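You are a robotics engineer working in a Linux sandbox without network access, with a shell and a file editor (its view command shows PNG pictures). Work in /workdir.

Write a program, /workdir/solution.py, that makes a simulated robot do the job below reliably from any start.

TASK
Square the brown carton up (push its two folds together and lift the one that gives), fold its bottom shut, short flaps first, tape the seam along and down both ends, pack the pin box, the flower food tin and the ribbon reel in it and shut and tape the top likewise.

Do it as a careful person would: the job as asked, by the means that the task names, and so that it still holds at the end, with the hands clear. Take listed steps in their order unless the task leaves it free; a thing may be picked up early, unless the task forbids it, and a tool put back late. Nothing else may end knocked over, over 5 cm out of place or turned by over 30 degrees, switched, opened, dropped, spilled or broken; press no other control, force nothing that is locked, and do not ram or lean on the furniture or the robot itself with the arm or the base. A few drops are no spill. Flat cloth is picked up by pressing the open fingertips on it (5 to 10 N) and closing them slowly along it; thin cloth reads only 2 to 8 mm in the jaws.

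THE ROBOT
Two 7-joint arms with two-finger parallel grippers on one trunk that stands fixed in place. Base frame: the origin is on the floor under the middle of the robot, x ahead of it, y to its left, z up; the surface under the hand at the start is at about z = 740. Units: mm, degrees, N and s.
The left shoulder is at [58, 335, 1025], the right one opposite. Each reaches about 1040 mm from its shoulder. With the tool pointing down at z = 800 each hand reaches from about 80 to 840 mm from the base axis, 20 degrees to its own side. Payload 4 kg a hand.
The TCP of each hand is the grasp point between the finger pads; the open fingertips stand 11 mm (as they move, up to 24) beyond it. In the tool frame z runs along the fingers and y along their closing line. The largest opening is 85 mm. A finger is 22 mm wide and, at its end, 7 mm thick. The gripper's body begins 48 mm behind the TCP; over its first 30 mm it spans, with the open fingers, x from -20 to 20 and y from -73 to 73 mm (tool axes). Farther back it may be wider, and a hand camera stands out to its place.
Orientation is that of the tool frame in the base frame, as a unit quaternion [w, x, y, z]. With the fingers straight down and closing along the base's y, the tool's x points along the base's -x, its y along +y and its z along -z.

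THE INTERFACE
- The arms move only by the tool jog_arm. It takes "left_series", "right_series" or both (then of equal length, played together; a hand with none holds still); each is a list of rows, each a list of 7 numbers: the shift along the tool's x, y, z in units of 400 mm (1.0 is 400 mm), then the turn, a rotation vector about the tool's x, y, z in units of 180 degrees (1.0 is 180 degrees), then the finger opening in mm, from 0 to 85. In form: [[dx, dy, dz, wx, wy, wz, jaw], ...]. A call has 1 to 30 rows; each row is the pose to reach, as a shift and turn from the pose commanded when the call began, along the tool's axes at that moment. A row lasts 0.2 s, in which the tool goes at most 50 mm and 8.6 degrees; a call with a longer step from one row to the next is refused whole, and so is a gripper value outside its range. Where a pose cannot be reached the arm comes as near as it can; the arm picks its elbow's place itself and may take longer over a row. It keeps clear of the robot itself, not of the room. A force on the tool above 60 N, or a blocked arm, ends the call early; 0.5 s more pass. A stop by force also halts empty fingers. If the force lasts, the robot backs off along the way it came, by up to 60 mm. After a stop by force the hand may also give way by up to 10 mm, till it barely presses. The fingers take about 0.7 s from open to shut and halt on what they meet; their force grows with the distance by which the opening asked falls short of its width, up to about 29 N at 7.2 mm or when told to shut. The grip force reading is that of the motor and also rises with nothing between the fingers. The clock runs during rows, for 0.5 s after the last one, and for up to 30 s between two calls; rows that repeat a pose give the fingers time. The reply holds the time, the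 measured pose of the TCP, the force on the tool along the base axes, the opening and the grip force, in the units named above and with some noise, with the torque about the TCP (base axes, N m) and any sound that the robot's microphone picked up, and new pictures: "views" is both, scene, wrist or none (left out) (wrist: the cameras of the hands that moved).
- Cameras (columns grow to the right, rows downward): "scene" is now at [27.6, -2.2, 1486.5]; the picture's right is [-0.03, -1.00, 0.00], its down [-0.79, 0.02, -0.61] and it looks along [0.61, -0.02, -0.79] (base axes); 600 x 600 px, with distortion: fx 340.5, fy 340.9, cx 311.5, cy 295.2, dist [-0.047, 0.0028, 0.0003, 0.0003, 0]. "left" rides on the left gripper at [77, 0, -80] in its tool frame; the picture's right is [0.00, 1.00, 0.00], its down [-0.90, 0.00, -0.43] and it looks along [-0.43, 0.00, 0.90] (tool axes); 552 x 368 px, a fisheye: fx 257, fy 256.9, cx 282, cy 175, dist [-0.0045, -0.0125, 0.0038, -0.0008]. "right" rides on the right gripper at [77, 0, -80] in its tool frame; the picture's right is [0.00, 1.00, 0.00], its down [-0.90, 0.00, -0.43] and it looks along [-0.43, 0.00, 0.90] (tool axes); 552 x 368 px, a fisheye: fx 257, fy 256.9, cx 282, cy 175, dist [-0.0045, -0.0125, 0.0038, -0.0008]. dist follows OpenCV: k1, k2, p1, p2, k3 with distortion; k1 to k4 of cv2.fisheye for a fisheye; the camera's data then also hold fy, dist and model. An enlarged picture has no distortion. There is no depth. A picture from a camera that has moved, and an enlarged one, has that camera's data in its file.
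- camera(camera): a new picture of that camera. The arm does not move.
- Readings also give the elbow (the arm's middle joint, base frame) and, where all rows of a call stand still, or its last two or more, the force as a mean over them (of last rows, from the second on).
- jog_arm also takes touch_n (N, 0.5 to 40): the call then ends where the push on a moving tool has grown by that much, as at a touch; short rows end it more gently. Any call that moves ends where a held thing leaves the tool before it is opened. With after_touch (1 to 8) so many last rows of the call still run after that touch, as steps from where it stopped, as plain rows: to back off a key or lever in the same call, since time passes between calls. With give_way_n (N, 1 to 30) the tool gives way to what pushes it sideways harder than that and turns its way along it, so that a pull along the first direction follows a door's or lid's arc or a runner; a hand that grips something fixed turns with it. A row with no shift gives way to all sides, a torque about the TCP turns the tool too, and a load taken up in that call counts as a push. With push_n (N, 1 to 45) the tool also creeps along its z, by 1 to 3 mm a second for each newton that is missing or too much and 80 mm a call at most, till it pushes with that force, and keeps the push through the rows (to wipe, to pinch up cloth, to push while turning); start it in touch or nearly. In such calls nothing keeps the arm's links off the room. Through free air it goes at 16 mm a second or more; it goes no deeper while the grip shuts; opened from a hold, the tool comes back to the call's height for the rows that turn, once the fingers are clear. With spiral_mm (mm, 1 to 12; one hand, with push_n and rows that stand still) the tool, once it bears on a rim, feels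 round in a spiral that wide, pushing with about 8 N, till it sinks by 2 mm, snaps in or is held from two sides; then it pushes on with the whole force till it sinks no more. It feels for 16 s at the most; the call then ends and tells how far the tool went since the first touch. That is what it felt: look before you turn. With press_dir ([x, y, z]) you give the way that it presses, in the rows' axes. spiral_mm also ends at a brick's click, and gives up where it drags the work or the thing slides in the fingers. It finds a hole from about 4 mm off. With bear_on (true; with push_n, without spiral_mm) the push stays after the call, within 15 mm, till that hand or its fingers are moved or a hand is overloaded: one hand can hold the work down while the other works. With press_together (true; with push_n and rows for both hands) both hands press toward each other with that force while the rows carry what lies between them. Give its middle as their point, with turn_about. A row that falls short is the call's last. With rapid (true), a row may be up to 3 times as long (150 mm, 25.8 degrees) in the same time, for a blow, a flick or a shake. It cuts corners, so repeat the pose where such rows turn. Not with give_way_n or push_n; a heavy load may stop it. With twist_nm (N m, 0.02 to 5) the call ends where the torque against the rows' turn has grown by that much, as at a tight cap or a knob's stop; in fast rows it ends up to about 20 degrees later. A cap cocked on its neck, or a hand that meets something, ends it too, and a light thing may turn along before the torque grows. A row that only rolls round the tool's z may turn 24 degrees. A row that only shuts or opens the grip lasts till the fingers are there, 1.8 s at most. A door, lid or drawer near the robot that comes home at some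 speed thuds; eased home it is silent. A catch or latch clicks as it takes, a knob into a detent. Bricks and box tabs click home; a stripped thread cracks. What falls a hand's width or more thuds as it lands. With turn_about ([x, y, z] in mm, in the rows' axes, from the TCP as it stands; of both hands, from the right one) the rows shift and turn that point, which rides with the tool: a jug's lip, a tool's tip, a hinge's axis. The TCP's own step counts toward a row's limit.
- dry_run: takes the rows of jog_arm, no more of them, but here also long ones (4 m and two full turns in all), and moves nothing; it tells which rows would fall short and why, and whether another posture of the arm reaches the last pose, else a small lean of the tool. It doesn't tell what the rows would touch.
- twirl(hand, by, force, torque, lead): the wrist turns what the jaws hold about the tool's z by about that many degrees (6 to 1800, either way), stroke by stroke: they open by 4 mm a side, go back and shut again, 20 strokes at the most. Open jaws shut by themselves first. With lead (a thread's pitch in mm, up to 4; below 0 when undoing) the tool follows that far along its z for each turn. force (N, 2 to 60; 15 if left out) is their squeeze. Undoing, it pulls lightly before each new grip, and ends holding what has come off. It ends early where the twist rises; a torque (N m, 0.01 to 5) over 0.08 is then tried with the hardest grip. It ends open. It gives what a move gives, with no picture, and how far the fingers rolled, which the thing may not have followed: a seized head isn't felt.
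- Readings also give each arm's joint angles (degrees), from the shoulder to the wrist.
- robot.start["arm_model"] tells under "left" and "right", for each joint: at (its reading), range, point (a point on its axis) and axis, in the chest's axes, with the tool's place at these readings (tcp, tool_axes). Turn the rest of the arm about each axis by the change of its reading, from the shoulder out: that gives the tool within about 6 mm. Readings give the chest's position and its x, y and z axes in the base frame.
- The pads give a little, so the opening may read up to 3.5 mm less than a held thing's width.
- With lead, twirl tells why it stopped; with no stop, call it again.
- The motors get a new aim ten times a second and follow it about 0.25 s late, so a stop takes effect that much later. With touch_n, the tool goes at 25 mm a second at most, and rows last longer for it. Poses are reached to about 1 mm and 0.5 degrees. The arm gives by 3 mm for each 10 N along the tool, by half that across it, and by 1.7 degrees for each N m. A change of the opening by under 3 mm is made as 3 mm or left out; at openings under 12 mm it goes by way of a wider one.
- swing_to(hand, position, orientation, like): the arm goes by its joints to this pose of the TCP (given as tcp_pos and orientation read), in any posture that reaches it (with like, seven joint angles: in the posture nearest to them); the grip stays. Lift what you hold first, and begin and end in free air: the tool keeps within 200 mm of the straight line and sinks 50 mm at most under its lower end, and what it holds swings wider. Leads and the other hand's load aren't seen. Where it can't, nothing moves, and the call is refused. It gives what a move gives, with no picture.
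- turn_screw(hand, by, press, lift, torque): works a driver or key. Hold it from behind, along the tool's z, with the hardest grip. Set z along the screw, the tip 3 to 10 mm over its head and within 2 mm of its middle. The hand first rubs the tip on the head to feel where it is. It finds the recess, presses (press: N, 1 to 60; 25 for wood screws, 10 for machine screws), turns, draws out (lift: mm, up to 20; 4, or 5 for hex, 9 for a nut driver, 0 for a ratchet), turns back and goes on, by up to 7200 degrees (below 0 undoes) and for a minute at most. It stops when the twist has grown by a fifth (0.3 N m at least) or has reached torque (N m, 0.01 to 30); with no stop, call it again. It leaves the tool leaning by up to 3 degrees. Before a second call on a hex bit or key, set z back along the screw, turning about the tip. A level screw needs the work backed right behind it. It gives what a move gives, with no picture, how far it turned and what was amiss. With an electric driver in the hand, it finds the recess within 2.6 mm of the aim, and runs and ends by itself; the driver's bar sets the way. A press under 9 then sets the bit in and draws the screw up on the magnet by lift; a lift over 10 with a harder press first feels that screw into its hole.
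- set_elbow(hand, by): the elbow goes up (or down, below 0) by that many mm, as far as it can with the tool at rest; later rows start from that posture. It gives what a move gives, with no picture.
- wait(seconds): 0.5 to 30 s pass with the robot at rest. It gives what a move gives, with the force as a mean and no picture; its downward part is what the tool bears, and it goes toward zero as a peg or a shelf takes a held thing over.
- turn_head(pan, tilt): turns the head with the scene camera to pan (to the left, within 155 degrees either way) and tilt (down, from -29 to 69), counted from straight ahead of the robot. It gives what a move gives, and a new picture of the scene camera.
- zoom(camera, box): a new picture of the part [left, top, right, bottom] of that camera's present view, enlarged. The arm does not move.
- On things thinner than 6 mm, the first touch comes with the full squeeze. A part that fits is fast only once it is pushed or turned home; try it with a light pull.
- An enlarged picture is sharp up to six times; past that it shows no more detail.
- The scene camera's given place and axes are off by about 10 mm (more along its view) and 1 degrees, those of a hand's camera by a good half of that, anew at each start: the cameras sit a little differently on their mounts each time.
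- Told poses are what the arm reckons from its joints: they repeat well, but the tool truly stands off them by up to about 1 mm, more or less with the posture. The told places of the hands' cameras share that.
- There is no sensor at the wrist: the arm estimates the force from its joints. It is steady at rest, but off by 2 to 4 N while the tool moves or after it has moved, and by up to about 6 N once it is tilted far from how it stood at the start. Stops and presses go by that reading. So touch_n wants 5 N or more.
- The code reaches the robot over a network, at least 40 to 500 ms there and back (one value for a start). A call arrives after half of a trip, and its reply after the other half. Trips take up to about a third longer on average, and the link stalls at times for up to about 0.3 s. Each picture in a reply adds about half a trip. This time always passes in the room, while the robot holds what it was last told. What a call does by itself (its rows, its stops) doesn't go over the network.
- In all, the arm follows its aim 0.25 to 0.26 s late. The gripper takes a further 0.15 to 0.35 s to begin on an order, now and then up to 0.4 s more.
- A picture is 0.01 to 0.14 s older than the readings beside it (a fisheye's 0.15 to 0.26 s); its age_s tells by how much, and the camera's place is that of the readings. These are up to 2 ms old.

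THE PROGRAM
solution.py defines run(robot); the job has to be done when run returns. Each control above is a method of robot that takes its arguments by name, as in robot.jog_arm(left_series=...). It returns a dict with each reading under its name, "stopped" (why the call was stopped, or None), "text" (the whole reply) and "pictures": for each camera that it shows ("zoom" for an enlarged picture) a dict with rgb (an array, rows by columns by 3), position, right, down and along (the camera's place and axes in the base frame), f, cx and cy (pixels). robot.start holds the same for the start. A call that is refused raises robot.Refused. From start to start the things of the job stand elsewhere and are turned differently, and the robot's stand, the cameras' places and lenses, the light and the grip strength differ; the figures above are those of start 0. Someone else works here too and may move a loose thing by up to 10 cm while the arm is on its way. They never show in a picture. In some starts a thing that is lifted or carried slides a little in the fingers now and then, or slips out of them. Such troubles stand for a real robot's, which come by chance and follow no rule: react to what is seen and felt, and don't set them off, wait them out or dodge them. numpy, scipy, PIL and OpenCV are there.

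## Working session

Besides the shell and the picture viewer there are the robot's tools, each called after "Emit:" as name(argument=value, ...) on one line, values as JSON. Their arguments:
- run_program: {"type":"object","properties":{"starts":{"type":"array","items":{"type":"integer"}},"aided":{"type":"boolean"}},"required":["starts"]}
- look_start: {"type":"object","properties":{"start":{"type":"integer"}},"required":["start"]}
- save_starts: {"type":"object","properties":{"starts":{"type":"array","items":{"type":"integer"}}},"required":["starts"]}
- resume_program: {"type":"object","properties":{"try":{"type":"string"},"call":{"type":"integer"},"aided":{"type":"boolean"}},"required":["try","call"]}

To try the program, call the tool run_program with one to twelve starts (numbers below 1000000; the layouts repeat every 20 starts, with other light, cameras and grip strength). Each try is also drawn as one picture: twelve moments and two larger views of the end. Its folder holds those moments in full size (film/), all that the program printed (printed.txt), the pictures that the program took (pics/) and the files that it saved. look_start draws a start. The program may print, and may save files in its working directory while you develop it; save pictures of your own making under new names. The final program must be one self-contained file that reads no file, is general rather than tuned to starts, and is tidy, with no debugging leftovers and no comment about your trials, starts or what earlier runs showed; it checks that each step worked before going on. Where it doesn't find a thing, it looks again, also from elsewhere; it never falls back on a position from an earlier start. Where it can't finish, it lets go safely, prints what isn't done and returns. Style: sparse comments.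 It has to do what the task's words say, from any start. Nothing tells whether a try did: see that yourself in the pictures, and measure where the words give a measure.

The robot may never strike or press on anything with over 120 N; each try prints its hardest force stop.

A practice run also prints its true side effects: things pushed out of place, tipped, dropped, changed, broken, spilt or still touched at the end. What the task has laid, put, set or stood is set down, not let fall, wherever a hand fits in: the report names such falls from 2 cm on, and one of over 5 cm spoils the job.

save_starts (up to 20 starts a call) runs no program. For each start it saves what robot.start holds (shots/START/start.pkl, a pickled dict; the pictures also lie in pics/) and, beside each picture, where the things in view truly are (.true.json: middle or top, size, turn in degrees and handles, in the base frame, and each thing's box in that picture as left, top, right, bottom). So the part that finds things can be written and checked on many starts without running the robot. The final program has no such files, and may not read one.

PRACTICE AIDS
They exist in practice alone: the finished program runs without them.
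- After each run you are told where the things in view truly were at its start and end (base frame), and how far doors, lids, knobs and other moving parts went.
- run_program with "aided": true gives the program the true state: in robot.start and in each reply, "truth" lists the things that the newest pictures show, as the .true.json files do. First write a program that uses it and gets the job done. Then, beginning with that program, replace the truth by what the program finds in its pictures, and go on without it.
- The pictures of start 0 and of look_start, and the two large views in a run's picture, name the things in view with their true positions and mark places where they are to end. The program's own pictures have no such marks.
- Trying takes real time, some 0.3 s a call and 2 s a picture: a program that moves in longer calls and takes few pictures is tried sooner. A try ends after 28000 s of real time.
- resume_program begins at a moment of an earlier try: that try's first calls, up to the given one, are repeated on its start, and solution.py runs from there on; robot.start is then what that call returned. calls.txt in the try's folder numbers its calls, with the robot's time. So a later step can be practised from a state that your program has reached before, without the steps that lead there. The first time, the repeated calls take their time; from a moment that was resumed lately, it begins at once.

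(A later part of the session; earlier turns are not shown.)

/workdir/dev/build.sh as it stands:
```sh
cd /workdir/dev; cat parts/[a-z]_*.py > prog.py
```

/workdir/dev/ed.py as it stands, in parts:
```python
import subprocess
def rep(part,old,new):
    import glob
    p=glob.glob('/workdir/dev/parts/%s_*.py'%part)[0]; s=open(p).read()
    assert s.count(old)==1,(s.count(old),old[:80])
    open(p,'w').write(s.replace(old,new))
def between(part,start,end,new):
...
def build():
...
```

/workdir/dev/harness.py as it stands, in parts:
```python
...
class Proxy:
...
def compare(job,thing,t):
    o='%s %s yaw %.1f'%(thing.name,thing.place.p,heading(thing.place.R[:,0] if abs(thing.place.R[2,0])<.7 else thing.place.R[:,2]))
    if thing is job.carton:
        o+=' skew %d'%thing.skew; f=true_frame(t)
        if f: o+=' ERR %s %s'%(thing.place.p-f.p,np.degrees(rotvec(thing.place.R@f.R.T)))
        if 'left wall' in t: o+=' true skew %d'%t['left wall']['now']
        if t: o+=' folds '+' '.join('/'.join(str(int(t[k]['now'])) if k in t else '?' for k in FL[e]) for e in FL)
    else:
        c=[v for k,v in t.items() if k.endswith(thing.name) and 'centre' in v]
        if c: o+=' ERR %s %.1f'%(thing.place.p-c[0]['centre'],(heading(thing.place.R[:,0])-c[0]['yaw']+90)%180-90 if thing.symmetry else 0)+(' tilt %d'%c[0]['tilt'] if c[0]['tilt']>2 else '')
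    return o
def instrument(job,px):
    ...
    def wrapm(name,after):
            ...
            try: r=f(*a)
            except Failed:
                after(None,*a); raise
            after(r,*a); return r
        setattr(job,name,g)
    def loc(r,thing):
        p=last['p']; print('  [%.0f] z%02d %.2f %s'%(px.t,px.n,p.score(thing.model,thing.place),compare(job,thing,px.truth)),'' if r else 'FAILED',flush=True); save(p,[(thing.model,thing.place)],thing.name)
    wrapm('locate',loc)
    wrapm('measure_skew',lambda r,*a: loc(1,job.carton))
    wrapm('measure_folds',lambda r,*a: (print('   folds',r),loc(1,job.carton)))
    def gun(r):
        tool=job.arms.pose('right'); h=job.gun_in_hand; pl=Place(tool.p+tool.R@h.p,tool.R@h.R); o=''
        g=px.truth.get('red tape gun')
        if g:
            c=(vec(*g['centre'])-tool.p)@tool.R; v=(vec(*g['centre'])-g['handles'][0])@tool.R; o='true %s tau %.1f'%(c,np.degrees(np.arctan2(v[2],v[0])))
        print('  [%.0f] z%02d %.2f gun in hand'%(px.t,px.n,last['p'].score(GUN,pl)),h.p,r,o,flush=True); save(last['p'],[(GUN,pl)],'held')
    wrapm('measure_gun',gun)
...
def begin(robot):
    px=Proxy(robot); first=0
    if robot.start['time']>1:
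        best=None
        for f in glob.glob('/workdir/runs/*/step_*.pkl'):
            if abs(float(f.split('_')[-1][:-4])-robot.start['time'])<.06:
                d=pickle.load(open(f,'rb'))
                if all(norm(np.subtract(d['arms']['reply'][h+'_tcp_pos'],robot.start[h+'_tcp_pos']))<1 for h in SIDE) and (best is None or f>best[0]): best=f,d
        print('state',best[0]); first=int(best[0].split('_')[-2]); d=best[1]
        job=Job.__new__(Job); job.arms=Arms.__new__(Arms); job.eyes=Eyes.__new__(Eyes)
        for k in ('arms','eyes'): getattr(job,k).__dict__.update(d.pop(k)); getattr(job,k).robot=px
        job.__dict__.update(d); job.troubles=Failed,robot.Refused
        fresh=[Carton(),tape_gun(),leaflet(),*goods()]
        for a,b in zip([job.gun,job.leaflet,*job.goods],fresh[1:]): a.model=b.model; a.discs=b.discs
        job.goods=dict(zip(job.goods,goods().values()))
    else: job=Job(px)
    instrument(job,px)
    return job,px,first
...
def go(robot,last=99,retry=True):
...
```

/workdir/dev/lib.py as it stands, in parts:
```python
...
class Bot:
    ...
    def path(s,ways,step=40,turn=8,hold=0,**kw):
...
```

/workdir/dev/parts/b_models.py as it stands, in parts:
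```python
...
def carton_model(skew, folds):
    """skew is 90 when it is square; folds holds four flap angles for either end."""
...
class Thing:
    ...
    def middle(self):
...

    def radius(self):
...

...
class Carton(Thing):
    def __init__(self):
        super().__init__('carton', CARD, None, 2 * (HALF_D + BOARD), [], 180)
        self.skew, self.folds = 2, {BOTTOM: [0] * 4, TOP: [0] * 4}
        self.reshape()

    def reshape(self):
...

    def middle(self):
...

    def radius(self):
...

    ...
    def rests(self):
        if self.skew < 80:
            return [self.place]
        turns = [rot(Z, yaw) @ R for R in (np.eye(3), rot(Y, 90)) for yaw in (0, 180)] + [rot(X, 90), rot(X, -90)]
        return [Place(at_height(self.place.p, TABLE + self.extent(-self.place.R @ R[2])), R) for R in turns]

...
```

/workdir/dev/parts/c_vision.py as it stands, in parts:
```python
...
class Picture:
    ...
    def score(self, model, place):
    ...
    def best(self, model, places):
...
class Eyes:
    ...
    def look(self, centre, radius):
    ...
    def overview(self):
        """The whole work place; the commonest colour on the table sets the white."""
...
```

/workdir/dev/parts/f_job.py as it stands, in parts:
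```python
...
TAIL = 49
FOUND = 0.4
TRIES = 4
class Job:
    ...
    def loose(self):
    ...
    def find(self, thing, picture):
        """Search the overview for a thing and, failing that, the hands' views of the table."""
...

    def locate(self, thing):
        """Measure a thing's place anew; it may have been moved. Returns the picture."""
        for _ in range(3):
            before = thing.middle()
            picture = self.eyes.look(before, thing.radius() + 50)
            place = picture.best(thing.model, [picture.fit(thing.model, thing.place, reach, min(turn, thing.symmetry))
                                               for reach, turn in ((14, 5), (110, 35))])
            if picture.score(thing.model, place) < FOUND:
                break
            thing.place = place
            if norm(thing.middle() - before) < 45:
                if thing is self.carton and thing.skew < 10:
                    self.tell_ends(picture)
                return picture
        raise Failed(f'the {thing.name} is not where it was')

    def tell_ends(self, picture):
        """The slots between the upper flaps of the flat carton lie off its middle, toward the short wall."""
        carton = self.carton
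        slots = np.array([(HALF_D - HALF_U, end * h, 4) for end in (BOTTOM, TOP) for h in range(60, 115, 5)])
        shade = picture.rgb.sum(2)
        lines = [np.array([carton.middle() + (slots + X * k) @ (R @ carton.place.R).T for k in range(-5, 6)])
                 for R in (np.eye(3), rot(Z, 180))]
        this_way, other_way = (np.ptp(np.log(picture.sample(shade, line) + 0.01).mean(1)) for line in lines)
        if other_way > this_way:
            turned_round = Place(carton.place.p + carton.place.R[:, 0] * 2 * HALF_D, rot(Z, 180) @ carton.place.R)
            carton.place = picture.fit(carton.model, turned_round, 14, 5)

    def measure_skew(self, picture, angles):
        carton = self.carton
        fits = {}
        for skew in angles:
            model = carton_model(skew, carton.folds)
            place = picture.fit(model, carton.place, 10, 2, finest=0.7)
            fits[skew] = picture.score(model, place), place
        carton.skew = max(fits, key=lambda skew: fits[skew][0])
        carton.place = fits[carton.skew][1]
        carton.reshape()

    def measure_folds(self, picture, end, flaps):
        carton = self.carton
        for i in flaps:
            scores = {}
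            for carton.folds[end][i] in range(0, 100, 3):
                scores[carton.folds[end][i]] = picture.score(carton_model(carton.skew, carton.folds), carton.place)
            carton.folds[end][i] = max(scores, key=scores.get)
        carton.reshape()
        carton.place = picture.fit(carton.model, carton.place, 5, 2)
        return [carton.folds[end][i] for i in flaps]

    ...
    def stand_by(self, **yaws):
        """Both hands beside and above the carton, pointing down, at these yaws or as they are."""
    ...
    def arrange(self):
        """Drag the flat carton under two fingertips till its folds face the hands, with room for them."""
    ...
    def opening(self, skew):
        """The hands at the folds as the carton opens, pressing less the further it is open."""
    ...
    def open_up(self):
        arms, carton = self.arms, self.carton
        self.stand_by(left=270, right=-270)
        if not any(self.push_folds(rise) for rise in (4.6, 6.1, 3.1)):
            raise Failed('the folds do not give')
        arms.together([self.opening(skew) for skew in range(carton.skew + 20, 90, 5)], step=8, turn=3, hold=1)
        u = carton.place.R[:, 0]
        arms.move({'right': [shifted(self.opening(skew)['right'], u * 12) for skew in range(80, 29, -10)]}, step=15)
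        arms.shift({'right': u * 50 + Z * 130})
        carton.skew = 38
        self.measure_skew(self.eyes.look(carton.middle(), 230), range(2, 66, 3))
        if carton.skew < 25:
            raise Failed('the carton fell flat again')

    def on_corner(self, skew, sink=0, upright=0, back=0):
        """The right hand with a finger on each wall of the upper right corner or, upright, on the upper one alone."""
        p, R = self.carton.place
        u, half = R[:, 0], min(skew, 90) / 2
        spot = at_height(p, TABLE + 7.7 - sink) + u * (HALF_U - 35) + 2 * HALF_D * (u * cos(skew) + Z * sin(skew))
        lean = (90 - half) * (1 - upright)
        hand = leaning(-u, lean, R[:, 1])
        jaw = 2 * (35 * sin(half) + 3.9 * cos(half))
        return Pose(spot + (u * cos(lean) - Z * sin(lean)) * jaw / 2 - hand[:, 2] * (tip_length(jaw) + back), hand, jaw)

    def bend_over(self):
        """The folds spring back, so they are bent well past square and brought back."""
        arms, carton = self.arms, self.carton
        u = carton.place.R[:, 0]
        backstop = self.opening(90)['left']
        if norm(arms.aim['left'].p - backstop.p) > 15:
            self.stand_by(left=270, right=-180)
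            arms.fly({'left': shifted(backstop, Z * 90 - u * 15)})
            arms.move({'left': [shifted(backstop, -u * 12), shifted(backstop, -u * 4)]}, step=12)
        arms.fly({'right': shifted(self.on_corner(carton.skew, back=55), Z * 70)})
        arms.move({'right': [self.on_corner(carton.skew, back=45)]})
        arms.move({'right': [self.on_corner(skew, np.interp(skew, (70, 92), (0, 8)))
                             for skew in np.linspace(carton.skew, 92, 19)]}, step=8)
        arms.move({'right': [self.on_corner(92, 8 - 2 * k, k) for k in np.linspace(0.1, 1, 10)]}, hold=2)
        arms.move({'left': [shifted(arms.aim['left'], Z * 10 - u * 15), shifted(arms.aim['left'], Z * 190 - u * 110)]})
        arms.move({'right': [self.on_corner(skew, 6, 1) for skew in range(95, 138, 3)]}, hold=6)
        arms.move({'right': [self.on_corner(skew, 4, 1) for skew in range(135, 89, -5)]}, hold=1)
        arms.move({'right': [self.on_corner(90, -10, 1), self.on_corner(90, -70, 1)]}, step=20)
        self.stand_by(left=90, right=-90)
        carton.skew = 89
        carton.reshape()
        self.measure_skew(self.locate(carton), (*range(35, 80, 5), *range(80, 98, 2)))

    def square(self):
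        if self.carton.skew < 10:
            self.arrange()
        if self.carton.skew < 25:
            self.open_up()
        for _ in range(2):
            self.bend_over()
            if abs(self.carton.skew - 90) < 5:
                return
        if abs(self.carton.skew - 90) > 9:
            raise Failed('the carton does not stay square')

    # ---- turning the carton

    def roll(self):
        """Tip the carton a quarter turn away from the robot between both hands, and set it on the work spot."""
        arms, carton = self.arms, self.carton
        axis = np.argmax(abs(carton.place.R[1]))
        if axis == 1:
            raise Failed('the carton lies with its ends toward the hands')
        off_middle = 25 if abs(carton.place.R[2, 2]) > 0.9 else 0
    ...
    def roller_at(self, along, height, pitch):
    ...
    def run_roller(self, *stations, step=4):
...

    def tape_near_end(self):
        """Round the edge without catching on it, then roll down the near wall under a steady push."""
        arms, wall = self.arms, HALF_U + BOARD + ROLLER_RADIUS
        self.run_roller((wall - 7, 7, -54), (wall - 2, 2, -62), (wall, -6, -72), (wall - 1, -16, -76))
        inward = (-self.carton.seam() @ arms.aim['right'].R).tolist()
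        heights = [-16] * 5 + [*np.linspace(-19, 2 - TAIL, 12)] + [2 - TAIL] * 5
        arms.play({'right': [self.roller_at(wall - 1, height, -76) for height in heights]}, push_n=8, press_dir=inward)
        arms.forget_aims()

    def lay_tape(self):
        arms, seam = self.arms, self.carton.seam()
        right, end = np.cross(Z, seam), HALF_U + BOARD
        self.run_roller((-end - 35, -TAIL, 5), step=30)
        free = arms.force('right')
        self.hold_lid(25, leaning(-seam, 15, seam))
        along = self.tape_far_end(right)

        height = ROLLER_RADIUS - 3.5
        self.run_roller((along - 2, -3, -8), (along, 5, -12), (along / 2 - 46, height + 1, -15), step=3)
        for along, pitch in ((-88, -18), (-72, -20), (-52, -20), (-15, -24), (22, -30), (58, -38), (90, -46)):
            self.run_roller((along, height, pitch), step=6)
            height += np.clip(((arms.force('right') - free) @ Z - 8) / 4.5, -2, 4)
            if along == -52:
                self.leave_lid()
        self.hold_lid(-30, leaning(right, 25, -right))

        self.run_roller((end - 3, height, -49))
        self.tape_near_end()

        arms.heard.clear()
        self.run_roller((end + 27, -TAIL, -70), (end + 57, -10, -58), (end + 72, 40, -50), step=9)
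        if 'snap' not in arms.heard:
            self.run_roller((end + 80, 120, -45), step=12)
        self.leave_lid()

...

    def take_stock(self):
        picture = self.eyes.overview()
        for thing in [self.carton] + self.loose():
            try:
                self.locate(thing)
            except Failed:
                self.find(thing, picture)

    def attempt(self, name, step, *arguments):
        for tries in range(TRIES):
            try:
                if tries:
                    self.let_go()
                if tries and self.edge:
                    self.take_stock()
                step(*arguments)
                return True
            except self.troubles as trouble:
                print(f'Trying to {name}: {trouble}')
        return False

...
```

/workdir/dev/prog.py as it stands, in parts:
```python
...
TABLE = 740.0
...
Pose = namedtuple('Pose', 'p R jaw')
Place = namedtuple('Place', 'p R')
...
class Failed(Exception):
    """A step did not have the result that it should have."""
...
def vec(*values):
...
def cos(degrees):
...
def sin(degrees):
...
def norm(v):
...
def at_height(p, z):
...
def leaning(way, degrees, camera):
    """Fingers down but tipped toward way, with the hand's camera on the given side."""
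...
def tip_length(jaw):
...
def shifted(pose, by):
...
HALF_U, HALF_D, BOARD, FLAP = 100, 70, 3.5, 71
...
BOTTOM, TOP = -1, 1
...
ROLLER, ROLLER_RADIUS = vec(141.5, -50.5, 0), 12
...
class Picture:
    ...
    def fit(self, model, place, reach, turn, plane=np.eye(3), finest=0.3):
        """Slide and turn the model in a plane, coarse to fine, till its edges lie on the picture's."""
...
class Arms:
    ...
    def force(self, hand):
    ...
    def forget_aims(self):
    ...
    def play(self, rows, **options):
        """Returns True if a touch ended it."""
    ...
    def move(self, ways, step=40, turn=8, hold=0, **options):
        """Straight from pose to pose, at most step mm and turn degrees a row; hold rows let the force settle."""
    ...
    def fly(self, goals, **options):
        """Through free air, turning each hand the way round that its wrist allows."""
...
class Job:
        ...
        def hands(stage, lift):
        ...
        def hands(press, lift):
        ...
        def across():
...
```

```bash
cd /workdir/dev; python3 - <<'EOF'
from ed import *
rep('f',"FOUND = 0.4","FOUND = 0.55")
between('f',"    def locate(self, thing):","    def tell_ends",'''    def locate(self, thing):
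        """Measure a thing's place anew; it may have been moved. Returns the picture."""
        for _ in range(3):
            before = thing.middle()
            picture = self.eyes.look(before, thing.radius() + 50)
            place = picture.best(thing.model, [picture.fit(thing.model, thing.place, reach, min(turn, thing.symmetry))
                                               for reach, turn in ((14, 5), (110, 35))])
            if picture.score(thing.model, place) < FOUND:
                break
            thing.place = place
            if norm(thing.middle() - before) < 45:
                if thing is self.carton and thing.skew < 10:
                    self.tell_ends(picture)
                if thing is self.carton and thing.squared:
                    self.fit_skew(picture, np.clip(thing.skew + np.array((-2, 0, 2)), 82, 96), 8, 2)
                return picture
        raise Failed(f'the {thing.name} is not where it was')

''')
between('f',"    def measure_skew(","    def measure_folds",'''    def fit_skew(self, picture, angles, reach, turn):
        """Keep the angle of opening at which the carton fits the picture best. Returns that fit's score."""
        carton = self.carton
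        fits = {}
        for skew in angles:
            model = carton_model(skew, carton.folds)
            place = picture.fit(model, carton.place, reach, turn, finest=0.5)
            fits[skew] = picture.score(model, place), place
        carton.skew = max(fits, key=lambda skew: fits[skew][0])
        score, carton.place = fits[carton.skew]
        carton.reshape()
        return score

    def measure_skew(self):
        """Measure how far the lying carton stands open."""
        picture = self.eyes.look(at_height(self.carton.place.p, TABLE + HALF_D), 270)
        if self.fit_skew(picture, range(2, 100, 3), 14, 4) < FOUND + 0.2:
            self.fit_skew(picture, range(2, 100, 5), 110, 25)
            if self.fit_skew(picture, range(2, 100, 3), 14, 4) < FOUND:
                raise Failed('the carton is not where it was')

''')
rep('f','''        carton.skew = 38
        self.measure_skew(self.eyes.look(carton.middle(), 230), range(2, 66, 3))
''','''        self.measure_skew()
''')
between('f',"    def on_corner(","    # ---- turning the carton",'''    def on_corner(self, skew, sink=0, upright=0, back=0):
        """The right hand with a finger on each wall of the upper right corner or, upright, on the upper one alone."""
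        p, R = self.carton.place
        u, half = R[:, 0], min(skew, 90) / 2
        spot = at_height(p, TABLE + 7.7 - sink) + u * (HALF_U - 35) + 2 * HALF_D * (u * cos(skew) + Z * sin(skew))
        lean = (90 - half) * (1 - upright)
        hand = leaning(-u, lean, R[:, 1])
        jaw = 2 * (35 * sin(half) + 3.9 * cos(half)) + min(12, 40 * upright)
        return Pose(spot + (u * cos(lean) - Z * sin(lean)) * jaw / 2 - hand[:, 2] * (tip_length(jaw) + back), hand, jaw)

    def bend_over(self):
        """The folds spring back, so they are bent well past square and brought back."""
        arms, carton = self.arms, self.carton
        u = carton.place.R[:, 0]
        backstop = self.opening(90)['left']
        if norm(arms.aim['left'].p - backstop.p) > 15:
            self.stand_by(left=270, right=-180)
            arms.fly({'left': shifted(backstop, Z * 90 - u * 15)})
            arms.move({'left': [shifted(backstop, -u * 12), shifted(backstop, -u * 4)]}, step=12)
        arms.fly({'right': shifted(self.on_corner(carton.skew, back=55), Z * 70)})
        arms.move({'right': [self.on_corner(carton.skew, back=45)]})
        arms.move({'right': [self.on_corner(skew, np.interp(skew, (70, 95), (0, 9)))
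                             for skew in np.linspace(carton.skew, 95, 19)]}, step=8)
        arms.move({'right': [self.on_corner(95, 9, k) for k in np.linspace(0.1, 1, 10)]}, hold=2)
        arms.move({'left': [shifted(arms.aim['left'], Z * 10 - u * 15), shifted(arms.aim['left'], Z * 190 - u * 110)]})
        arms.move({'right': [self.on_corner(skew, np.interp(skew, (105, 125), (9, 6)), 1)
                             for skew in range(98, 138, 3)]}, hold=6)
        arms.move({'right': [self.on_corner(skew, 4, 1) for skew in range(135, 89, -5)]}, hold=1)
        arms.move({'right': [self.on_corner(90, -10, 1), self.on_corner(90, -70, 1)]}, step=20)
        self.stand_by(left=90, right=-90)
        self.measure_skew()

    def square(self):
        carton = self.carton
        if carton.skew < 10:
            self.arrange()
        if carton.skew < 25:
            self.open_up()
        for slack in (5, 9):
            self.bend_over()
            carton.squared = abs(carton.skew - 90) < slack
            if carton.squared:
                return
        raise Failed('the carton does not stay square')

''')
rep('b',"""        self.skew, self.folds = 2, {BOTTOM: [0] * 4, TOP: [0] * 4}
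""","""        self.skew, self.squared, self.folds = 2, False, {BOTTOM: [0] * 4, TOP: [0] * 4}
""")
rep('b',"        if self.skew < 80:\n            return [self.place]","        if not self.squared:\n            return [self.place]")
between('f',"    def tape_near_end(","    def lay_tape",'''    def tape_near_end(self):
        """Swing clear round the edge, which would catch the roller, and roll down the near wall under a steady push."""
        arms, seam, clear = self.arms, self.carton.seam(), HALF_U + BOARD + ROLLER_RADIUS + 9
        self.run_roller((clear - 14, 12, -54), (clear, 0, -66), (clear, -15, -76))
        heights = [-15] * 11 + [*np.linspace(-17, 2 - TAIL, 14)] + [2 - TAIL] * 5
        arms.play({'right': [self.roller_at(clear, height, -76) for height in heights]},
                  push_n=max(1.0, float(6 + arms.force('right') @ seam)),
                  press_dir=(-seam @ arms.aim['right'].R).tolist())
        arms.forget_aims()

''')
between('f',"    def take_stock(","    def attempt",'''    def take_stock(self):
        picture = self.eyes.overview()
        if not self.carton.squared:
            self.measure_skew()
        for thing in [self.carton] + self.loose():
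            try:
                self.locate(thing)
            except Failed:
                self.find(thing, picture)

''')
EOF
grep -n "place\.p\b" parts/f_job.py | sed -n 1,60p; grep -n "p, R = " parts/f_job.py
```

```text
48:        starts = [Place(vec(x, y, self.leaflet.place.p[2]), np.eye(3)) for x in (700, 830) for y in (-250, -50)]
95:            turned_round = Place(carton.place.p + carton.place.R[:, 0] * 2 * HALF_D, rot(Z, 180) @ carton.place.R)
113:        picture = self.eyes.look(at_height(self.carton.place.p, TABLE + HALF_D), 270)
136:            if norm(thing.place.p - before.p) + 100 * norm(rotvec(before.R.T @ thing.place.R)) < 15:
143:        middle = at_height(self.carton.middle(), max(self.carton.place.p[2] + 150, 960))
176:        thing.place = Place(thing.place.p + shift, thing.place.R)
207:        self.carton.place = Place(vec(*route[-1][:2], self.carton.place.p[2]) - R[:, 0] * HALF_D, R)
341:        self.approach(carton, lambda: hands(carton.place.p + Z * 60, across(), 0, 70))
342:        start, first = carton.place.p, across()
391:        carton.place = Place(at_height(self.spot, carton.place.p[2]), rot(Z, by) @ carton.place.R)
397:            if abs(by) < 9 and norm((self.carton.place.p - self.spot)[:2]) < 25:
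410:        hinge = self.carton.place.p + Z * HINGE[kind] + outward * (HALF_U if kind == 'short' else HALF_D)
475:            return Pose(gun.place.p + gun.place.R @ GUN_GRIP + Z * lift, frame(-Z, gun.place.R[:, 0]), 50)
535:        self.gun_in_hand = Place((place.p - tool.p) @ tool.R, tool.R.T @ place.R)
539:        return self.carton.place.p + self.carton.seam() * along + Z * (HINGE['long'] + BOARD / 2 + height)
687:            point = at_height(carton.place.p, floor + GRASP_HEIGHT + lift) + away * station
211:        p, R = self.carton.place
272:        p, R = self.carton.place
374:            p, R = carton.place
```

```bash
cd /workdir/dev; python3 - <<'EOF'
from ed import *
rep('f',"hands(carton.place.p + Z * 60, across(), 0, 70))","hands(carton.middle() + Z * 60, across(), 0, 70))")
rep('f',"start, first = carton.place.p, across()","start, first = carton.middle(), across()")
rep('f',"""            p, R = carton.place
            out =""","""            p, R = carton.middle(), carton.place.R
            out =""")
rep('f',"norm((self.carton.place.p - self.spot)[:2])","norm((self.carton.middle() - self.spot)[:2])")
rep('f',"hinge = self.carton.place.p + Z","hinge = self.carton.middle() + Z")
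rep('f',"return self.carton.place.p + self.carton.seam() * along","return self.carton.middle() + self.carton.seam() * along")
rep('f',"point = at_height(carton.place.p, floor","point = at_height(carton.middle(), floor")
build()
s=open('harness.py').read()
s=s.replace("wrapm('measure_skew',lambda r,*a: loc(1,job.carton))","wrapm('measure_skew',lambda r,*a: loc(1,job.carton))")
s=s.replace("""        if f: o+=' ERR %s %s'%(thing.place.p-f.p,""","""        if f and 'left wall' in t: sk=t['left wall']['now']; f=Place(f.p+f.R@vec(cos(sk),0,sin(sk)-1)*70,f.R)
        if f: o+=' ERR %s %s'%((thing.middle() if 'left wall' in t else thing.place.p)-f.p,""")
s=s.replace("        job.__dict__.update(d); job.troubles","        job.__dict__.update(d); job.carton.__dict__.setdefault('squared',first>2); job.troubles")
open('harness.py','w').write(s)
EOF
cat > /workdir/solution.py <<'EOF'
import sys; sys.path.insert(0,'/workdir/dev')
from harness import *
def run(robot): go(robot,last=3)
EOF
grep -n "left wall" harness.py | cut -c1-200
```

```text
1495 prog.py
34:    for k in ('right wall','back wall','left wall'):
45:        if f and 'left wall' in t: sk=t['left wall']['now']; f=Place(f.p+f.R@vec(cos(sk),0,sin(sk)-1)*70,f.R)
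46:        if f: o+=' ERR %s %s'%((thing.middle() if 'left wall' in t else thing.place.p)-f.p,np.degrees(rotvec(thing.place.R@f.R.T)))
47:        if 'left wall' in t: o+=' true skew %d'%t['left wall']['now']
```

Emit:
run_program(starts=[9,5,16,4,7], aided=true)

```text
start 9: the program ran to its end; ended at 208 s after 91 calls; force stops 0; side effects: none; picture: runs/045_start9/film.png
truly, at the start (base frame, mm): brown carton middle [481.0, -47.0, 742.0], turned -107.0 degrees; pin box middle [618.0, 125.0, 754.0], turned -50.0 degrees; brown carton inside top [439.0, -34.0, 813.0], turned -107.0 degrees; flower food tin middle [466.0, 131.0, 760.0], turned 83.0 degrees; ribbon reel middle [374.0, 197.0, 755.0], turned -62.0 degrees; brown carton back wall middle [440.0, -181.0, 751.0], turned to 178.0 degrees (shut 90.0, open 0.0); brown carton back bottom flap middle [358.0, -156.0, 751.0], turned to 0.0 degrees (shut 90.0, open 0.0); brown carton back top flap middle [523.0, -206.0, 751.0], turned to 0.0 degrees (shut 90.0, open 0.0); brown carton left wall middle [490.0, -18.0, 748.0], turned to 2.0 degrees (shut 90.0, open 0.0); brown carton front bottom flap middle [399.0, -22.0, 742.0], turned to 0.0 degrees (shut 90.0, open 0.0); brown carton left bottom flap middle [412.0, 6.0, 748.0], turned to 0.0 degrees (shut 90.0, open 0.0); brown carton front top flap middle [564.0, -73.0, 742.0], turned to 0.0 degrees (shut 90.0, open 0.0); brown carton left top flap middle [569.0, -43.0, 748.0], turned to 0.0 degrees (shut 90.0, open 0.0); red tape gun middle [499.0, -430.0, 769.0], turned 12.0 degrees
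truly, at the end (base frame, mm): brown carton middle [439.0, -134.0, 861.0], turned -90.0 degrees; pin box middle [618.0, 125.0, 754.0], turned -50.0 degrees; brown carton inside top [510.0, -134.0, 906.0], turned -90.0 degrees; flower food tin middle [481.0, 181.0, 760.0], turned 82.0 degrees; ribbon reel middle [374.0, 197.0, 755.0], turned -62.0 degrees; brown carton left bottom flap middle [511.0, -33.0, 944.0], turned to 0.0 degrees (shut 90.0, open 0.0); brown carton right bottom flap middle [511.0, -237.0, 944.0], turned to -0.0 degrees (shut 90.0, open 0.0); brown carton left wall middle [511.0, -33.0, 861.0], turned to 89.3 degrees (shut 90.0, open 0.0); brown carton right wall middle [511.0, -237.0, 861.0], turned to 89.3 degrees (shut 90.0, open 0.0); red tape gun middle [499.0, -430.0, 769.0], turned 12.0 degrees; brown carton front bottom flap middle [439.0, -134.0, 948.0], turned to 0.2 degrees (shut 90.0, open 0.0); brown carton back bottom flap middle [582.0, -135.0, 948.0], turned to 0.0 degrees (shut 90.0, open 0.0); brown carton left top flap middle [511.0, -33.0, 779.0], turned to 0.0 degrees (shut 90.0, open 0.0); brown carton right top flap middle [511.0, -237.0, 779.0], turned to 0.0 degrees (shut 90.0, open 0.0); brown carton back wall middle [582.0, -135.0, 861.0], turned to 90.7 degrees (shut 90.0, open 0.0); brown carton front top flap middle [439.0, -134.0, 775.0], turned to 0.1 degrees (shut 90.0, open 0.0)
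truly, parts that move: brown carton back wall turns from 90 (shut) to 0 (open) degrees: 178 at the start, 45 to 178 on the way, 90.7 at the end; brown carton back bottom flap turns from 90 (shut) to 0 (open) degrees: 0 at the start, 0 to 0 on the way, 0 at the end; brown carton back top flap turns from 90 (shut) to 0 (open) degrees: 0 at the start, 0 to 0 on the way, 0 at the end; brown carton left wall turns from 90 (shut) to 0 (open) degrees: 2 at the start, 2 to 135 on the way, 89.3 at the end; brown carton front bottom flap turns from 90 (shut) to 0 (open) degrees: 0 at the start, 0 to 0.2 on the way, 0.2 at the end; brown carton left bottom flap turns from 90 (shut) to 0 (open) degrees: 0 at the start, 0 to 0 on the way, 0 at the end; brown carton front top flap turns from 90 (shut) to 0 (open) degrees: 0 at the start, 0 to 0.1 on the way, 0.1 at the end; brown carton left top flap turns from 90 (shut) to 0 (open) degrees: 0 at the start, 0 to 0 on the way, 0 at the end
== end t=207.8 real=342

start 5: the program ran to its end; ended at 215 s after 107 calls; force stops 0; side effects: none; picture: runs/045_start5/film.png
truly, at the start (base frame, mm): brown carton middle [517.0, -116.0, 742.0], turned -70.0 degrees; pin box middle [727.0, -40.0, 754.0], turned 148.0 degrees; brown carton inside top [475.0, -131.0, 813.0], turned -70.0 degrees; flower food tin middle [593.0, 137.0, 760.0], turned 49.0 degrees; ribbon reel middle [460.0, 128.0, 755.0], turned 172.0 degrees; brown carton left top flap middle [583.0, -59.0, 748.0], turned to 0.0 degrees (shut 90.0, open 0.0); brown carton back bottom flap middle [485.0, -277.0, 751.0], turned to 0.0 degrees (shut 90.0, open 0.0); brown carton left wall middle [506.0, -88.0, 748.0], turned to 2.0 degrees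 (shut 90.0, open 0.0); brown carton back wall middle [565.0, -247.0, 751.0], turned to 178.0 degrees (shut 90.0, open 0.0); brown carton front top flap middle [598.0, -86.0, 742.0], turned to 0.0 degrees (shut 90.0, open 0.0); brown carton front bottom flap middle [436.0, -146.0, 742.0], turned to 0.0 degrees (shut 90.0, open 0.0); brown carton left bottom flap middle [429.0, -116.0, 748.0], turned to 0.0 degrees (shut 90.0, open 0.0); brown carton back top flap middle [646.0, -217.0, 751.0], turned to 0.0 degrees (shut 90.0, open 0.0)
truly, at the end (base frame, mm): brown carton middle [531.0, -40.0, 742.0], turned -86.0 degrees; pin box middle [727.0, -40.0, 754.0], turned 148.0 degrees; brown carton inside top [487.0, -43.0, 813.0], turned -86.0 degrees; flower food tin middle [593.0, 137.0, 760.0], turned 49.0 degrees; ribbon reel middle [460.0, 128.0, 755.0], turned 172.0 degrees; taped posy middle [569.0, 576.0, 795.0], turned 90.0 degrees; brown carton right bottom flap middle [458.0, -173.0, 808.0], turned to 0.0 degrees (shut 90.0, open 0.0); brown carton left bottom flap middle [444.0, 30.0, 809.0], turned to 0.0 degrees (shut 90.0, open 0.0); short dinner candle middle [637.0, 575.0, 810.0], turned 90.0 degrees; brown carton right wall middle [540.0, -168.0, 808.0], turned to 67.9 degrees (shut 90.0, open 0.0); brown carton left wall middle [526.0, 35.0, 809.0], turned to 67.9 degrees (shut 90.0, open 0.0); brown carton back bottom flap middle [449.0, -98.0, 875.0], turned to 0.0 degrees (shut 90.0, open 0.0); red tape gun middle [688.0, -515.0, 769.0], turned -3.0 degrees; brown carton back wall middle [535.0, -92.0, 875.0], turned to 112.1 degrees (shut 90.0, open 0.0); brown carton left top flap middle [608.0, 41.0, 809.0], turned to 0.0 degrees (shut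 90.0, open 0.0); orange napkin middle [474.0, -763.0, 760.0], its own corners [[501.0, -788.0, 745.0], [548.0, -829.0, 751.0], [410.0, -786.0, 753.0], [407.0, -695.0, 744.0]], 16% lying open
truly, parts that move: brown carton left top flap turns from 90 (shut) to 0 (open) degrees: 0 at the start, 0 to 0 on the way, 0 at the end; brown carton back bottom flap turns from 90 (shut) to 0 (open) degrees: 0 at the start, 0 to 0 on the way, 0 at the end; brown carton left wall turns from 90 (shut) to 0 (open) degrees: 2 at the start, 2 to 121.1 on the way, 67.9 at the end; brown carton back wall turns from 90 (shut) to 0 (open) degrees: 178 at the start, 58.9 to 178 on the way, 112.1 at the end; brown carton front top flap turns from 90 (shut) to 0 (open) degrees: 0 at the start, 0 to 0.1 on the way, 0.1 at the end; brown carton front bottom flap turns from 90 (shut) to 0 (open) degrees: 0 at the start, 0 to 0.1 on the way, 0.1 at the end; brown carton left bottom flap turns from 90 (shut) to 0 (open) degrees: 0 at the start, 0 to 0 on the way, 0 at the end; brown carton back top flap turns from 90 (shut) to 0 (open) degrees: 0 at the start, 0 to 0 on the way, 0 at the end
Trying to square the carton up: the carton does not stay square
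Trying to square the carton up: the pin box is not where it was
Trying to square the carton up: the pin box is not where it was
Trying to square the carton up: the pin box is not where it was
Not done: step 2 square the carton up

start 16: the program ran to its end; ended at 229 s after 109 calls; force stops 0; side effects: none; picture: runs/045_start16/film.png
truly, at the start (base frame, mm): brown carton middle [511.0, -84.0, 742.0], turned -83.0 degrees; pin box middle [443.0, 114.0, 754.0], turned -156.0 degrees; brown carton inside top [467.0, -89.0, 813.0], turned -83.0 degrees; flower food tin middle [543.0, 85.0, 760.0], turned -176.0 degrees; ribbon reel middle [601.0, 239.0, 755.0], turned -6.0 degrees; brown carton back wall middle [528.0, -223.0, 751.0], turned to 178.0 degrees (shut 90.0, open 0.0); brown carton back bottom flap middle [442.0, -233.0, 751.0], turned to 0.0 degrees (shut 90.0, open 0.0); brown carton back top flap middle [614.0, -212.0, 751.0], turned to 0.0 degrees (shut 90.0, open 0.0); red tape gun middle [515.0, -395.0, 769.0], turned 16.0 degrees; brown carton front bottom flap middle [426.0, -94.0, 742.0], turned to 0.0 degrees (shut 90.0, open 0.0); brown carton left wall middle [508.0, -54.0, 748.0], turned to 2.0 degrees (shut 90.0, open 0.0); brown carton left bottom flap middle [426.0, -64.0, 748.0], turned to 0.0 degrees (shut 90.0, open 0.0); brown carton front top flap middle [597.0, -73.0, 742.0], turned to 0.0 degrees (shut 90.0, open 0.0); brown carton left top flap middle [589.0, -44.0, 748.0], turned to 0.0 degrees (shut 90.0, open 0.0); carton leaflet middle [780.0, -33.0, 873.0], turned -92.0 degrees
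truly, at the end (base frame, mm): brown carton middle [399.0, -135.0, 861.0], turned -90.0 degrees; pin box middle [361.0, 135.0, 754.0], turned -156.0 degrees; brown carton inside top [471.0, -135.0, 906.0], turned -90.0 degrees; flower food tin middle [497.0, 225.0, 760.0], turned -176.0 degrees; ribbon reel middle [601.0, 239.0, 755.0], turned -6.0 degrees; brown carton left bottom flap middle [471.0, -33.0, 944.0], turned to 0.0 degrees (shut 90.0, open 0.0); brown carton right bottom flap middle [470.0, -237.0, 944.0], turned to -0.0 degrees (shut 90.0, open 0.0); brown carton left wall middle [471.0, -33.0, 861.0], turned to 90.0 degrees (shut 90.0, open 0.0); brown carton right wall middle [471.0, -237.0, 861.0], turned to 90.0 degrees (shut 90.0, open 0.0); red tape gun middle [516.0, -376.0, 769.0], turned 17.0 degrees; brown carton front bottom flap middle [399.0, -135.0, 948.0], turned to 0.1 degrees (shut 90.0, open 0.0); brown carton back bottom flap middle [543.0, -135.0, 948.0], turned to 0.0 degrees (shut 90.0, open 0.0); brown carton left top flap middle [471.0, -33.0, 779.0], turned to 0.0 degrees (shut 90.0, open 0.0); brown carton right top flap middle [470.0, -237.0, 779.0], turned to -0.0 degrees (shut 90.0, open 0.0); brown carton back wall middle [543.0, -135.0, 861.0], turned to 90.0 degrees (shut 90.0, open 0.0); orange napkin middle [424.0, -663.0, 760.0], its own corners [[451.0, -688.0, 745.0], [498.0, -729.0, 751.0], [360.0, -686.0, 753.0], [357.0, -595.0, 744.0]], 16% lying open
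truly, parts that move: brown carton back wall turns from 90 (shut) to 0 (open) degrees: 178 at the start, 45 to 178 on the way, 90 at the end; brown carton back bottom flap turns from 90 (shut) to 0 (open) degrees: 0 at the start, 0 to 0 on the way, 0 at the end; brown carton back top flap turns from 90 (shut) to 0 (open) degrees: 0 at the start, 0 to 0 on the way, 0 at the end; brown carton front bottom flap turns from 90 (shut) to 0 (open) degrees: 0 at the start, 0 to 0.2 on the way, 0.1 at the end; brown carton left wall turns from 90 (shut) to 0 (open) degrees: 2 at the start, 2 to 135 on the way, 90 at the end; brown carton left bottom flap turns from 90 (shut) to 0 (open) degrees: 0 at the start, 0 to 0 on the way, 0 at the end; brown carton front top flap turns from 90 (shut) to 0 (open) degrees: 0 at the start, 0 to 0.1 on the way, 0.1 at the end; brown carton left top flap turns from 90 (shut) to 0 (open) degrees: 0 at the start, 0 to 0 on the way, 0 at the end
== end t=228.9 real=377

start 4: the program ran to its end; ended at 195 s after 73 calls; force stops 0; side effects: none; picture: runs/045_start4/film.png
truly, at the start (base frame, mm): pin box middle [610.0, 143.0, 754.0], turned 65.0 degrees; brown carton inside top [538.0, -48.0, 813.0], turned -106.0 degrees; flower food tin middle [467.0, 168.0, 760.0], turned -161.0 degrees; ribbon reel middle [742.0, 213.0, 755.0], turned -147.0 degrees; brown carton back wall middle [542.0, -195.0, 751.0], turned to 178.0 degrees (shut 90.0, open 0.0); brown carton back bottom flap middle [459.0, -171.0, 751.0], turned to 0.0 degrees (shut 90.0, open 0.0); brown carton back top flap middle [625.0, -219.0, 751.0], turned to 0.0 degrees (shut 90.0, open 0.0); red tape gun middle [565.0, -409.0, 769.0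], turned 15.0 degrees; brown carton front bottom flap middle [498.0, -36.0, 742.0], turned to 0.0 degrees (shut 90.0, open 0.0); brown carton left wall middle [589.0, -31.0, 748.0], turned to 2.0 degrees (shut 90.0, open 0.0); brown carton left bottom flap middle [510.0, -9.0, 748.0], turned to 0.0 degrees (shut 90.0, open 0.0); brown carton front top flap middle [663.0, -84.0, 742.0], turned to 0.0 degrees (shut 90.0, open 0.0); brown carton left top flap middle [668.0, -54.0, 748.0], turned to 0.0 degrees (shut 90.0, open 0.0); carton leaflet middle [906.0, -133.0, 873.0], turned -101.0 degrees
truly, at the end (base frame, mm): brown carton middle [438.0, -135.0, 861.0], turned -90.0 degrees; pin box middle [610.0, 143.0, 754.0], turned 65.0 degrees; brown carton inside top [510.0, -135.0, 906.0], turned -90.0 degrees; flower food tin middle [467.0, 168.0, 760.0], turned -161.0 degrees; ribbon reel middle [742.0, 213.0, 755.0], turned -147.0 degrees; brown carton left bottom flap middle [510.0, -33.0, 944.0], turned to 0.0 degrees (shut 90.0, open 0.0); brown carton right bottom flap middle [510.0, -237.0, 944.0], turned to -0.0 degrees (shut 90.0, open 0.0); brown carton left wall middle [510.0, -33.0, 861.0], turned to 89.9 degrees (shut 90.0, open 0.0); brown carton right wall middle [510.0, -237.0, 861.0], turned to 89.9 degrees (shut 90.0, open 0.0); red tape gun middle [565.0, -409.0, 769.0], turned 15.0 degrees; brown carton front bottom flap middle [438.0, -135.0, 948.0], turned to 0.2 degrees (shut 90.0, open 0.0); brown carton back bottom flap middle [582.0, -135.0, 948.0], turned to 0.0 degrees (shut 90.0, open 0.0); brown carton left top flap middle [510.0, -33.0, 779.0], turned to 0.0 degrees (shut 90.0, open 0.0); brown carton right top flap middle [510.0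, -237.0, 779.0], turned to -0.0 degrees (shut 90.0, open 0.0); brown carton back wall middle [582.0, -135.0, 861.0], turned to 90.1 degrees (shut 90.0, open 0.0); orange napkin middle [474.0, -663.0, 760.0], its own corners [[501.0, -688.0, 745.0], [548.0, -729.0, 751.0], [410.0, -686.0, 753.0], [407.0, -595.0, 744.0]], 16% lying open
truly, parts that move: brown carton back wall turns from 90 (shut) to 0 (open) degrees: 178 at the start, 45 to 178 on the way, 90.1 at the end; brown carton back bottom flap turns from 90 (shut) to 0 (open) degrees: 0 at the start, 0 to 0 on the way, 0 at the end; brown carton back top flap turns from 90 (shut) to 0 (open) degrees: 0 at the start, 0 to 0 on the way, 0 at the end; brown carton front bottom flap turns from 90 (shut) to 0 (open) degrees: 0 at the start, 0 to 0.2 on the way, 0.2 at the end; brown carton left wall turns from 90 (shut) to 0 (open) degrees: 2 at the start, 2 to 135 on the way, 89.9 at the end; brown carton left bottom flap turns from 90 (shut) to 0 (open) degrees: 0 at the start, 0 to 0 on the way, 0 at the end; brown carton front top flap turns from 90 (shut) to 0 (open) degrees: 0 at the start, 0 to 0.1 on the way, 0.1 at the end; brown carton left top flap turns from 90 (shut) to 0 (open) degrees: 0 at the start, 0 to 0 on the way, 0 at the end
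== end t=194.5 real=325

start 7: the program ran to its end; ended at 164 s after 62 calls; force stops 0; side effects: none; picture: runs/045_start7/film.png
truly, at the start (base frame, mm): brown carton middle [461.0, -122.0, 742.0], turned -99.0 degrees; pin box middle [606.0, 139.0, 754.0], turned 51.0 degrees; brown carton inside top [417.0, -115.0, 813.0], turned -99.0 degrees; flower food tin middle [494.0, 133.0, 760.0], turned 37.0 degrees; ribbon reel middle [386.0, 126.0, 755.0], turned 124.0 degrees; brown carton back top flap middle [524.0, -274.0, 751.0], turned to 0.0 degrees (shut 90.0, open 0.0); brown carton back wall middle [438.0, -260.0, 751.0], turned to 178.0 degrees (shut 90.0, open 0.0); brown carton front top flap middle [546.0, -136.0, 742.0], turned to 0.0 degrees (shut 90.0, open 0.0); brown carton left top flap middle [547.0, -106.0, 748.0], turned to 0.0 degrees (shut 90.0, open 0.0); brown carton left wall middle [466.0, -93.0, 748.0], turned to 2.0 degrees (shut 90.0, open 0.0); brown carton back bottom flap middle [353.0, -246.0, 751.0], turned to 0.0 degrees (shut 90.0, open 0.0); brown carton front bottom flap middle [376.0, -108.0, 742.0], turned to 0.0 degrees (shut 90.0, open 0.0); brown carton left bottom flap middle [385.0, -79.0, 748.0], turned to 0.0 degrees (shut 90.0, open 0.0); red tape gun middle [554.0, -464.0, 769.0], turned 14.0 degrees; carton leaflet middle [787.0, -129.0, 873.0], turned -89.0 degrees
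truly, at the end (base frame, mm): brown carton middle [408.0, -135.0, 861.0], turned -90.0 degrees; pin box middle [606.0, 139.0, 754.0], turned 51.0 degrees; brown carton inside top [480.0, -134.0, 906.0], turned -90.0 degrees; flower food tin middle [494.0, 133.0, 760.0], turned 37.0 degrees; ribbon reel middle [386.0, 126.0, 755.0], turned 124.0 degrees; brown carton left bottom flap middle [480.0, -33.0, 944.0], turned to 0.0 degrees (shut 90.0, open 0.0); brown carton right bottom flap middle [481.0, -237.0, 944.0], turned to -0.0 degrees (shut 90.0, open 0.0); brown carton left wall middle [480.0, -33.0, 861.0], turned to 89.6 degrees (shut 90.0, open 0.0); brown carton right wall middle [481.0, -237.0, 861.0], turned to 89.6 degrees (shut 90.0, open 0.0); red tape gun middle [554.0, -464.0, 769.0], turned 14.0 degrees; brown carton front bottom flap middle [408.0, -135.0, 948.0], turned to 0.1 degrees (shut 90.0, open 0.0); brown carton back bottom flap middle [552.0, -135.0, 948.0], turned to 0.0 degrees (shut 90.0, open 0.0); brown carton left top flap middle [480.0, -33.0, 779.0], turned to 0.0 degrees (shut 90.0, open 0.0); brown carton right top flap middle [481.0, -237.0, 779.0], turned to 0.0 degrees (shut 90.0, open 0.0); brown carton back wall middle [552.0, -135.0, 861.0], turned to 90.4 degrees (shut 90.0, open 0.0); brown carton front top flap middle [409.0, -135.0, 775.0], turned to 0.4 degrees (shut 90.0, open 0.0)
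truly, parts that move: brown carton back top flap turns from 90 (shut) to 0 (open) degrees: 0 at the start, 0 to 0.1 on the way, 0.1 at the end; brown carton back wall turns from 90 (shut) to 0 (open) degrees: 178 at the start, 45 to 178 on the way, 90.4 at the end; brown carton front top flap turns from 90 (shut) to 0 (open) degrees: 0 at the start, 0 to 0.4 on the way, 0.4 at the end; brown carton left top flap turns from 90 (shut) to 0 (open) degrees: 0 at the start, 0 to 0 on the way, 0 at the end; brown carton left wall turns from 90 (shut) to 0 (open) degrees: 2 at the start, 2 to 135 on the way, 89.6 at the end; brown carton back bottom flap turns from 90 (shut) to 0 (open) degrees: 0 at the start, 0 to 0 on the way, 0 at the end; brown carton front bottom flap turns from 90 (shut) to 0 (open) degrees: 0 at the start, 0 to 0.1 on the way, 0.1 at the end; brown carton left bottom flap turns from 90 (shut) to 0 (open) degrees: 0 at the start, 0 to 0 on the way, 0 at the end
== end t=163.5 real=284
```

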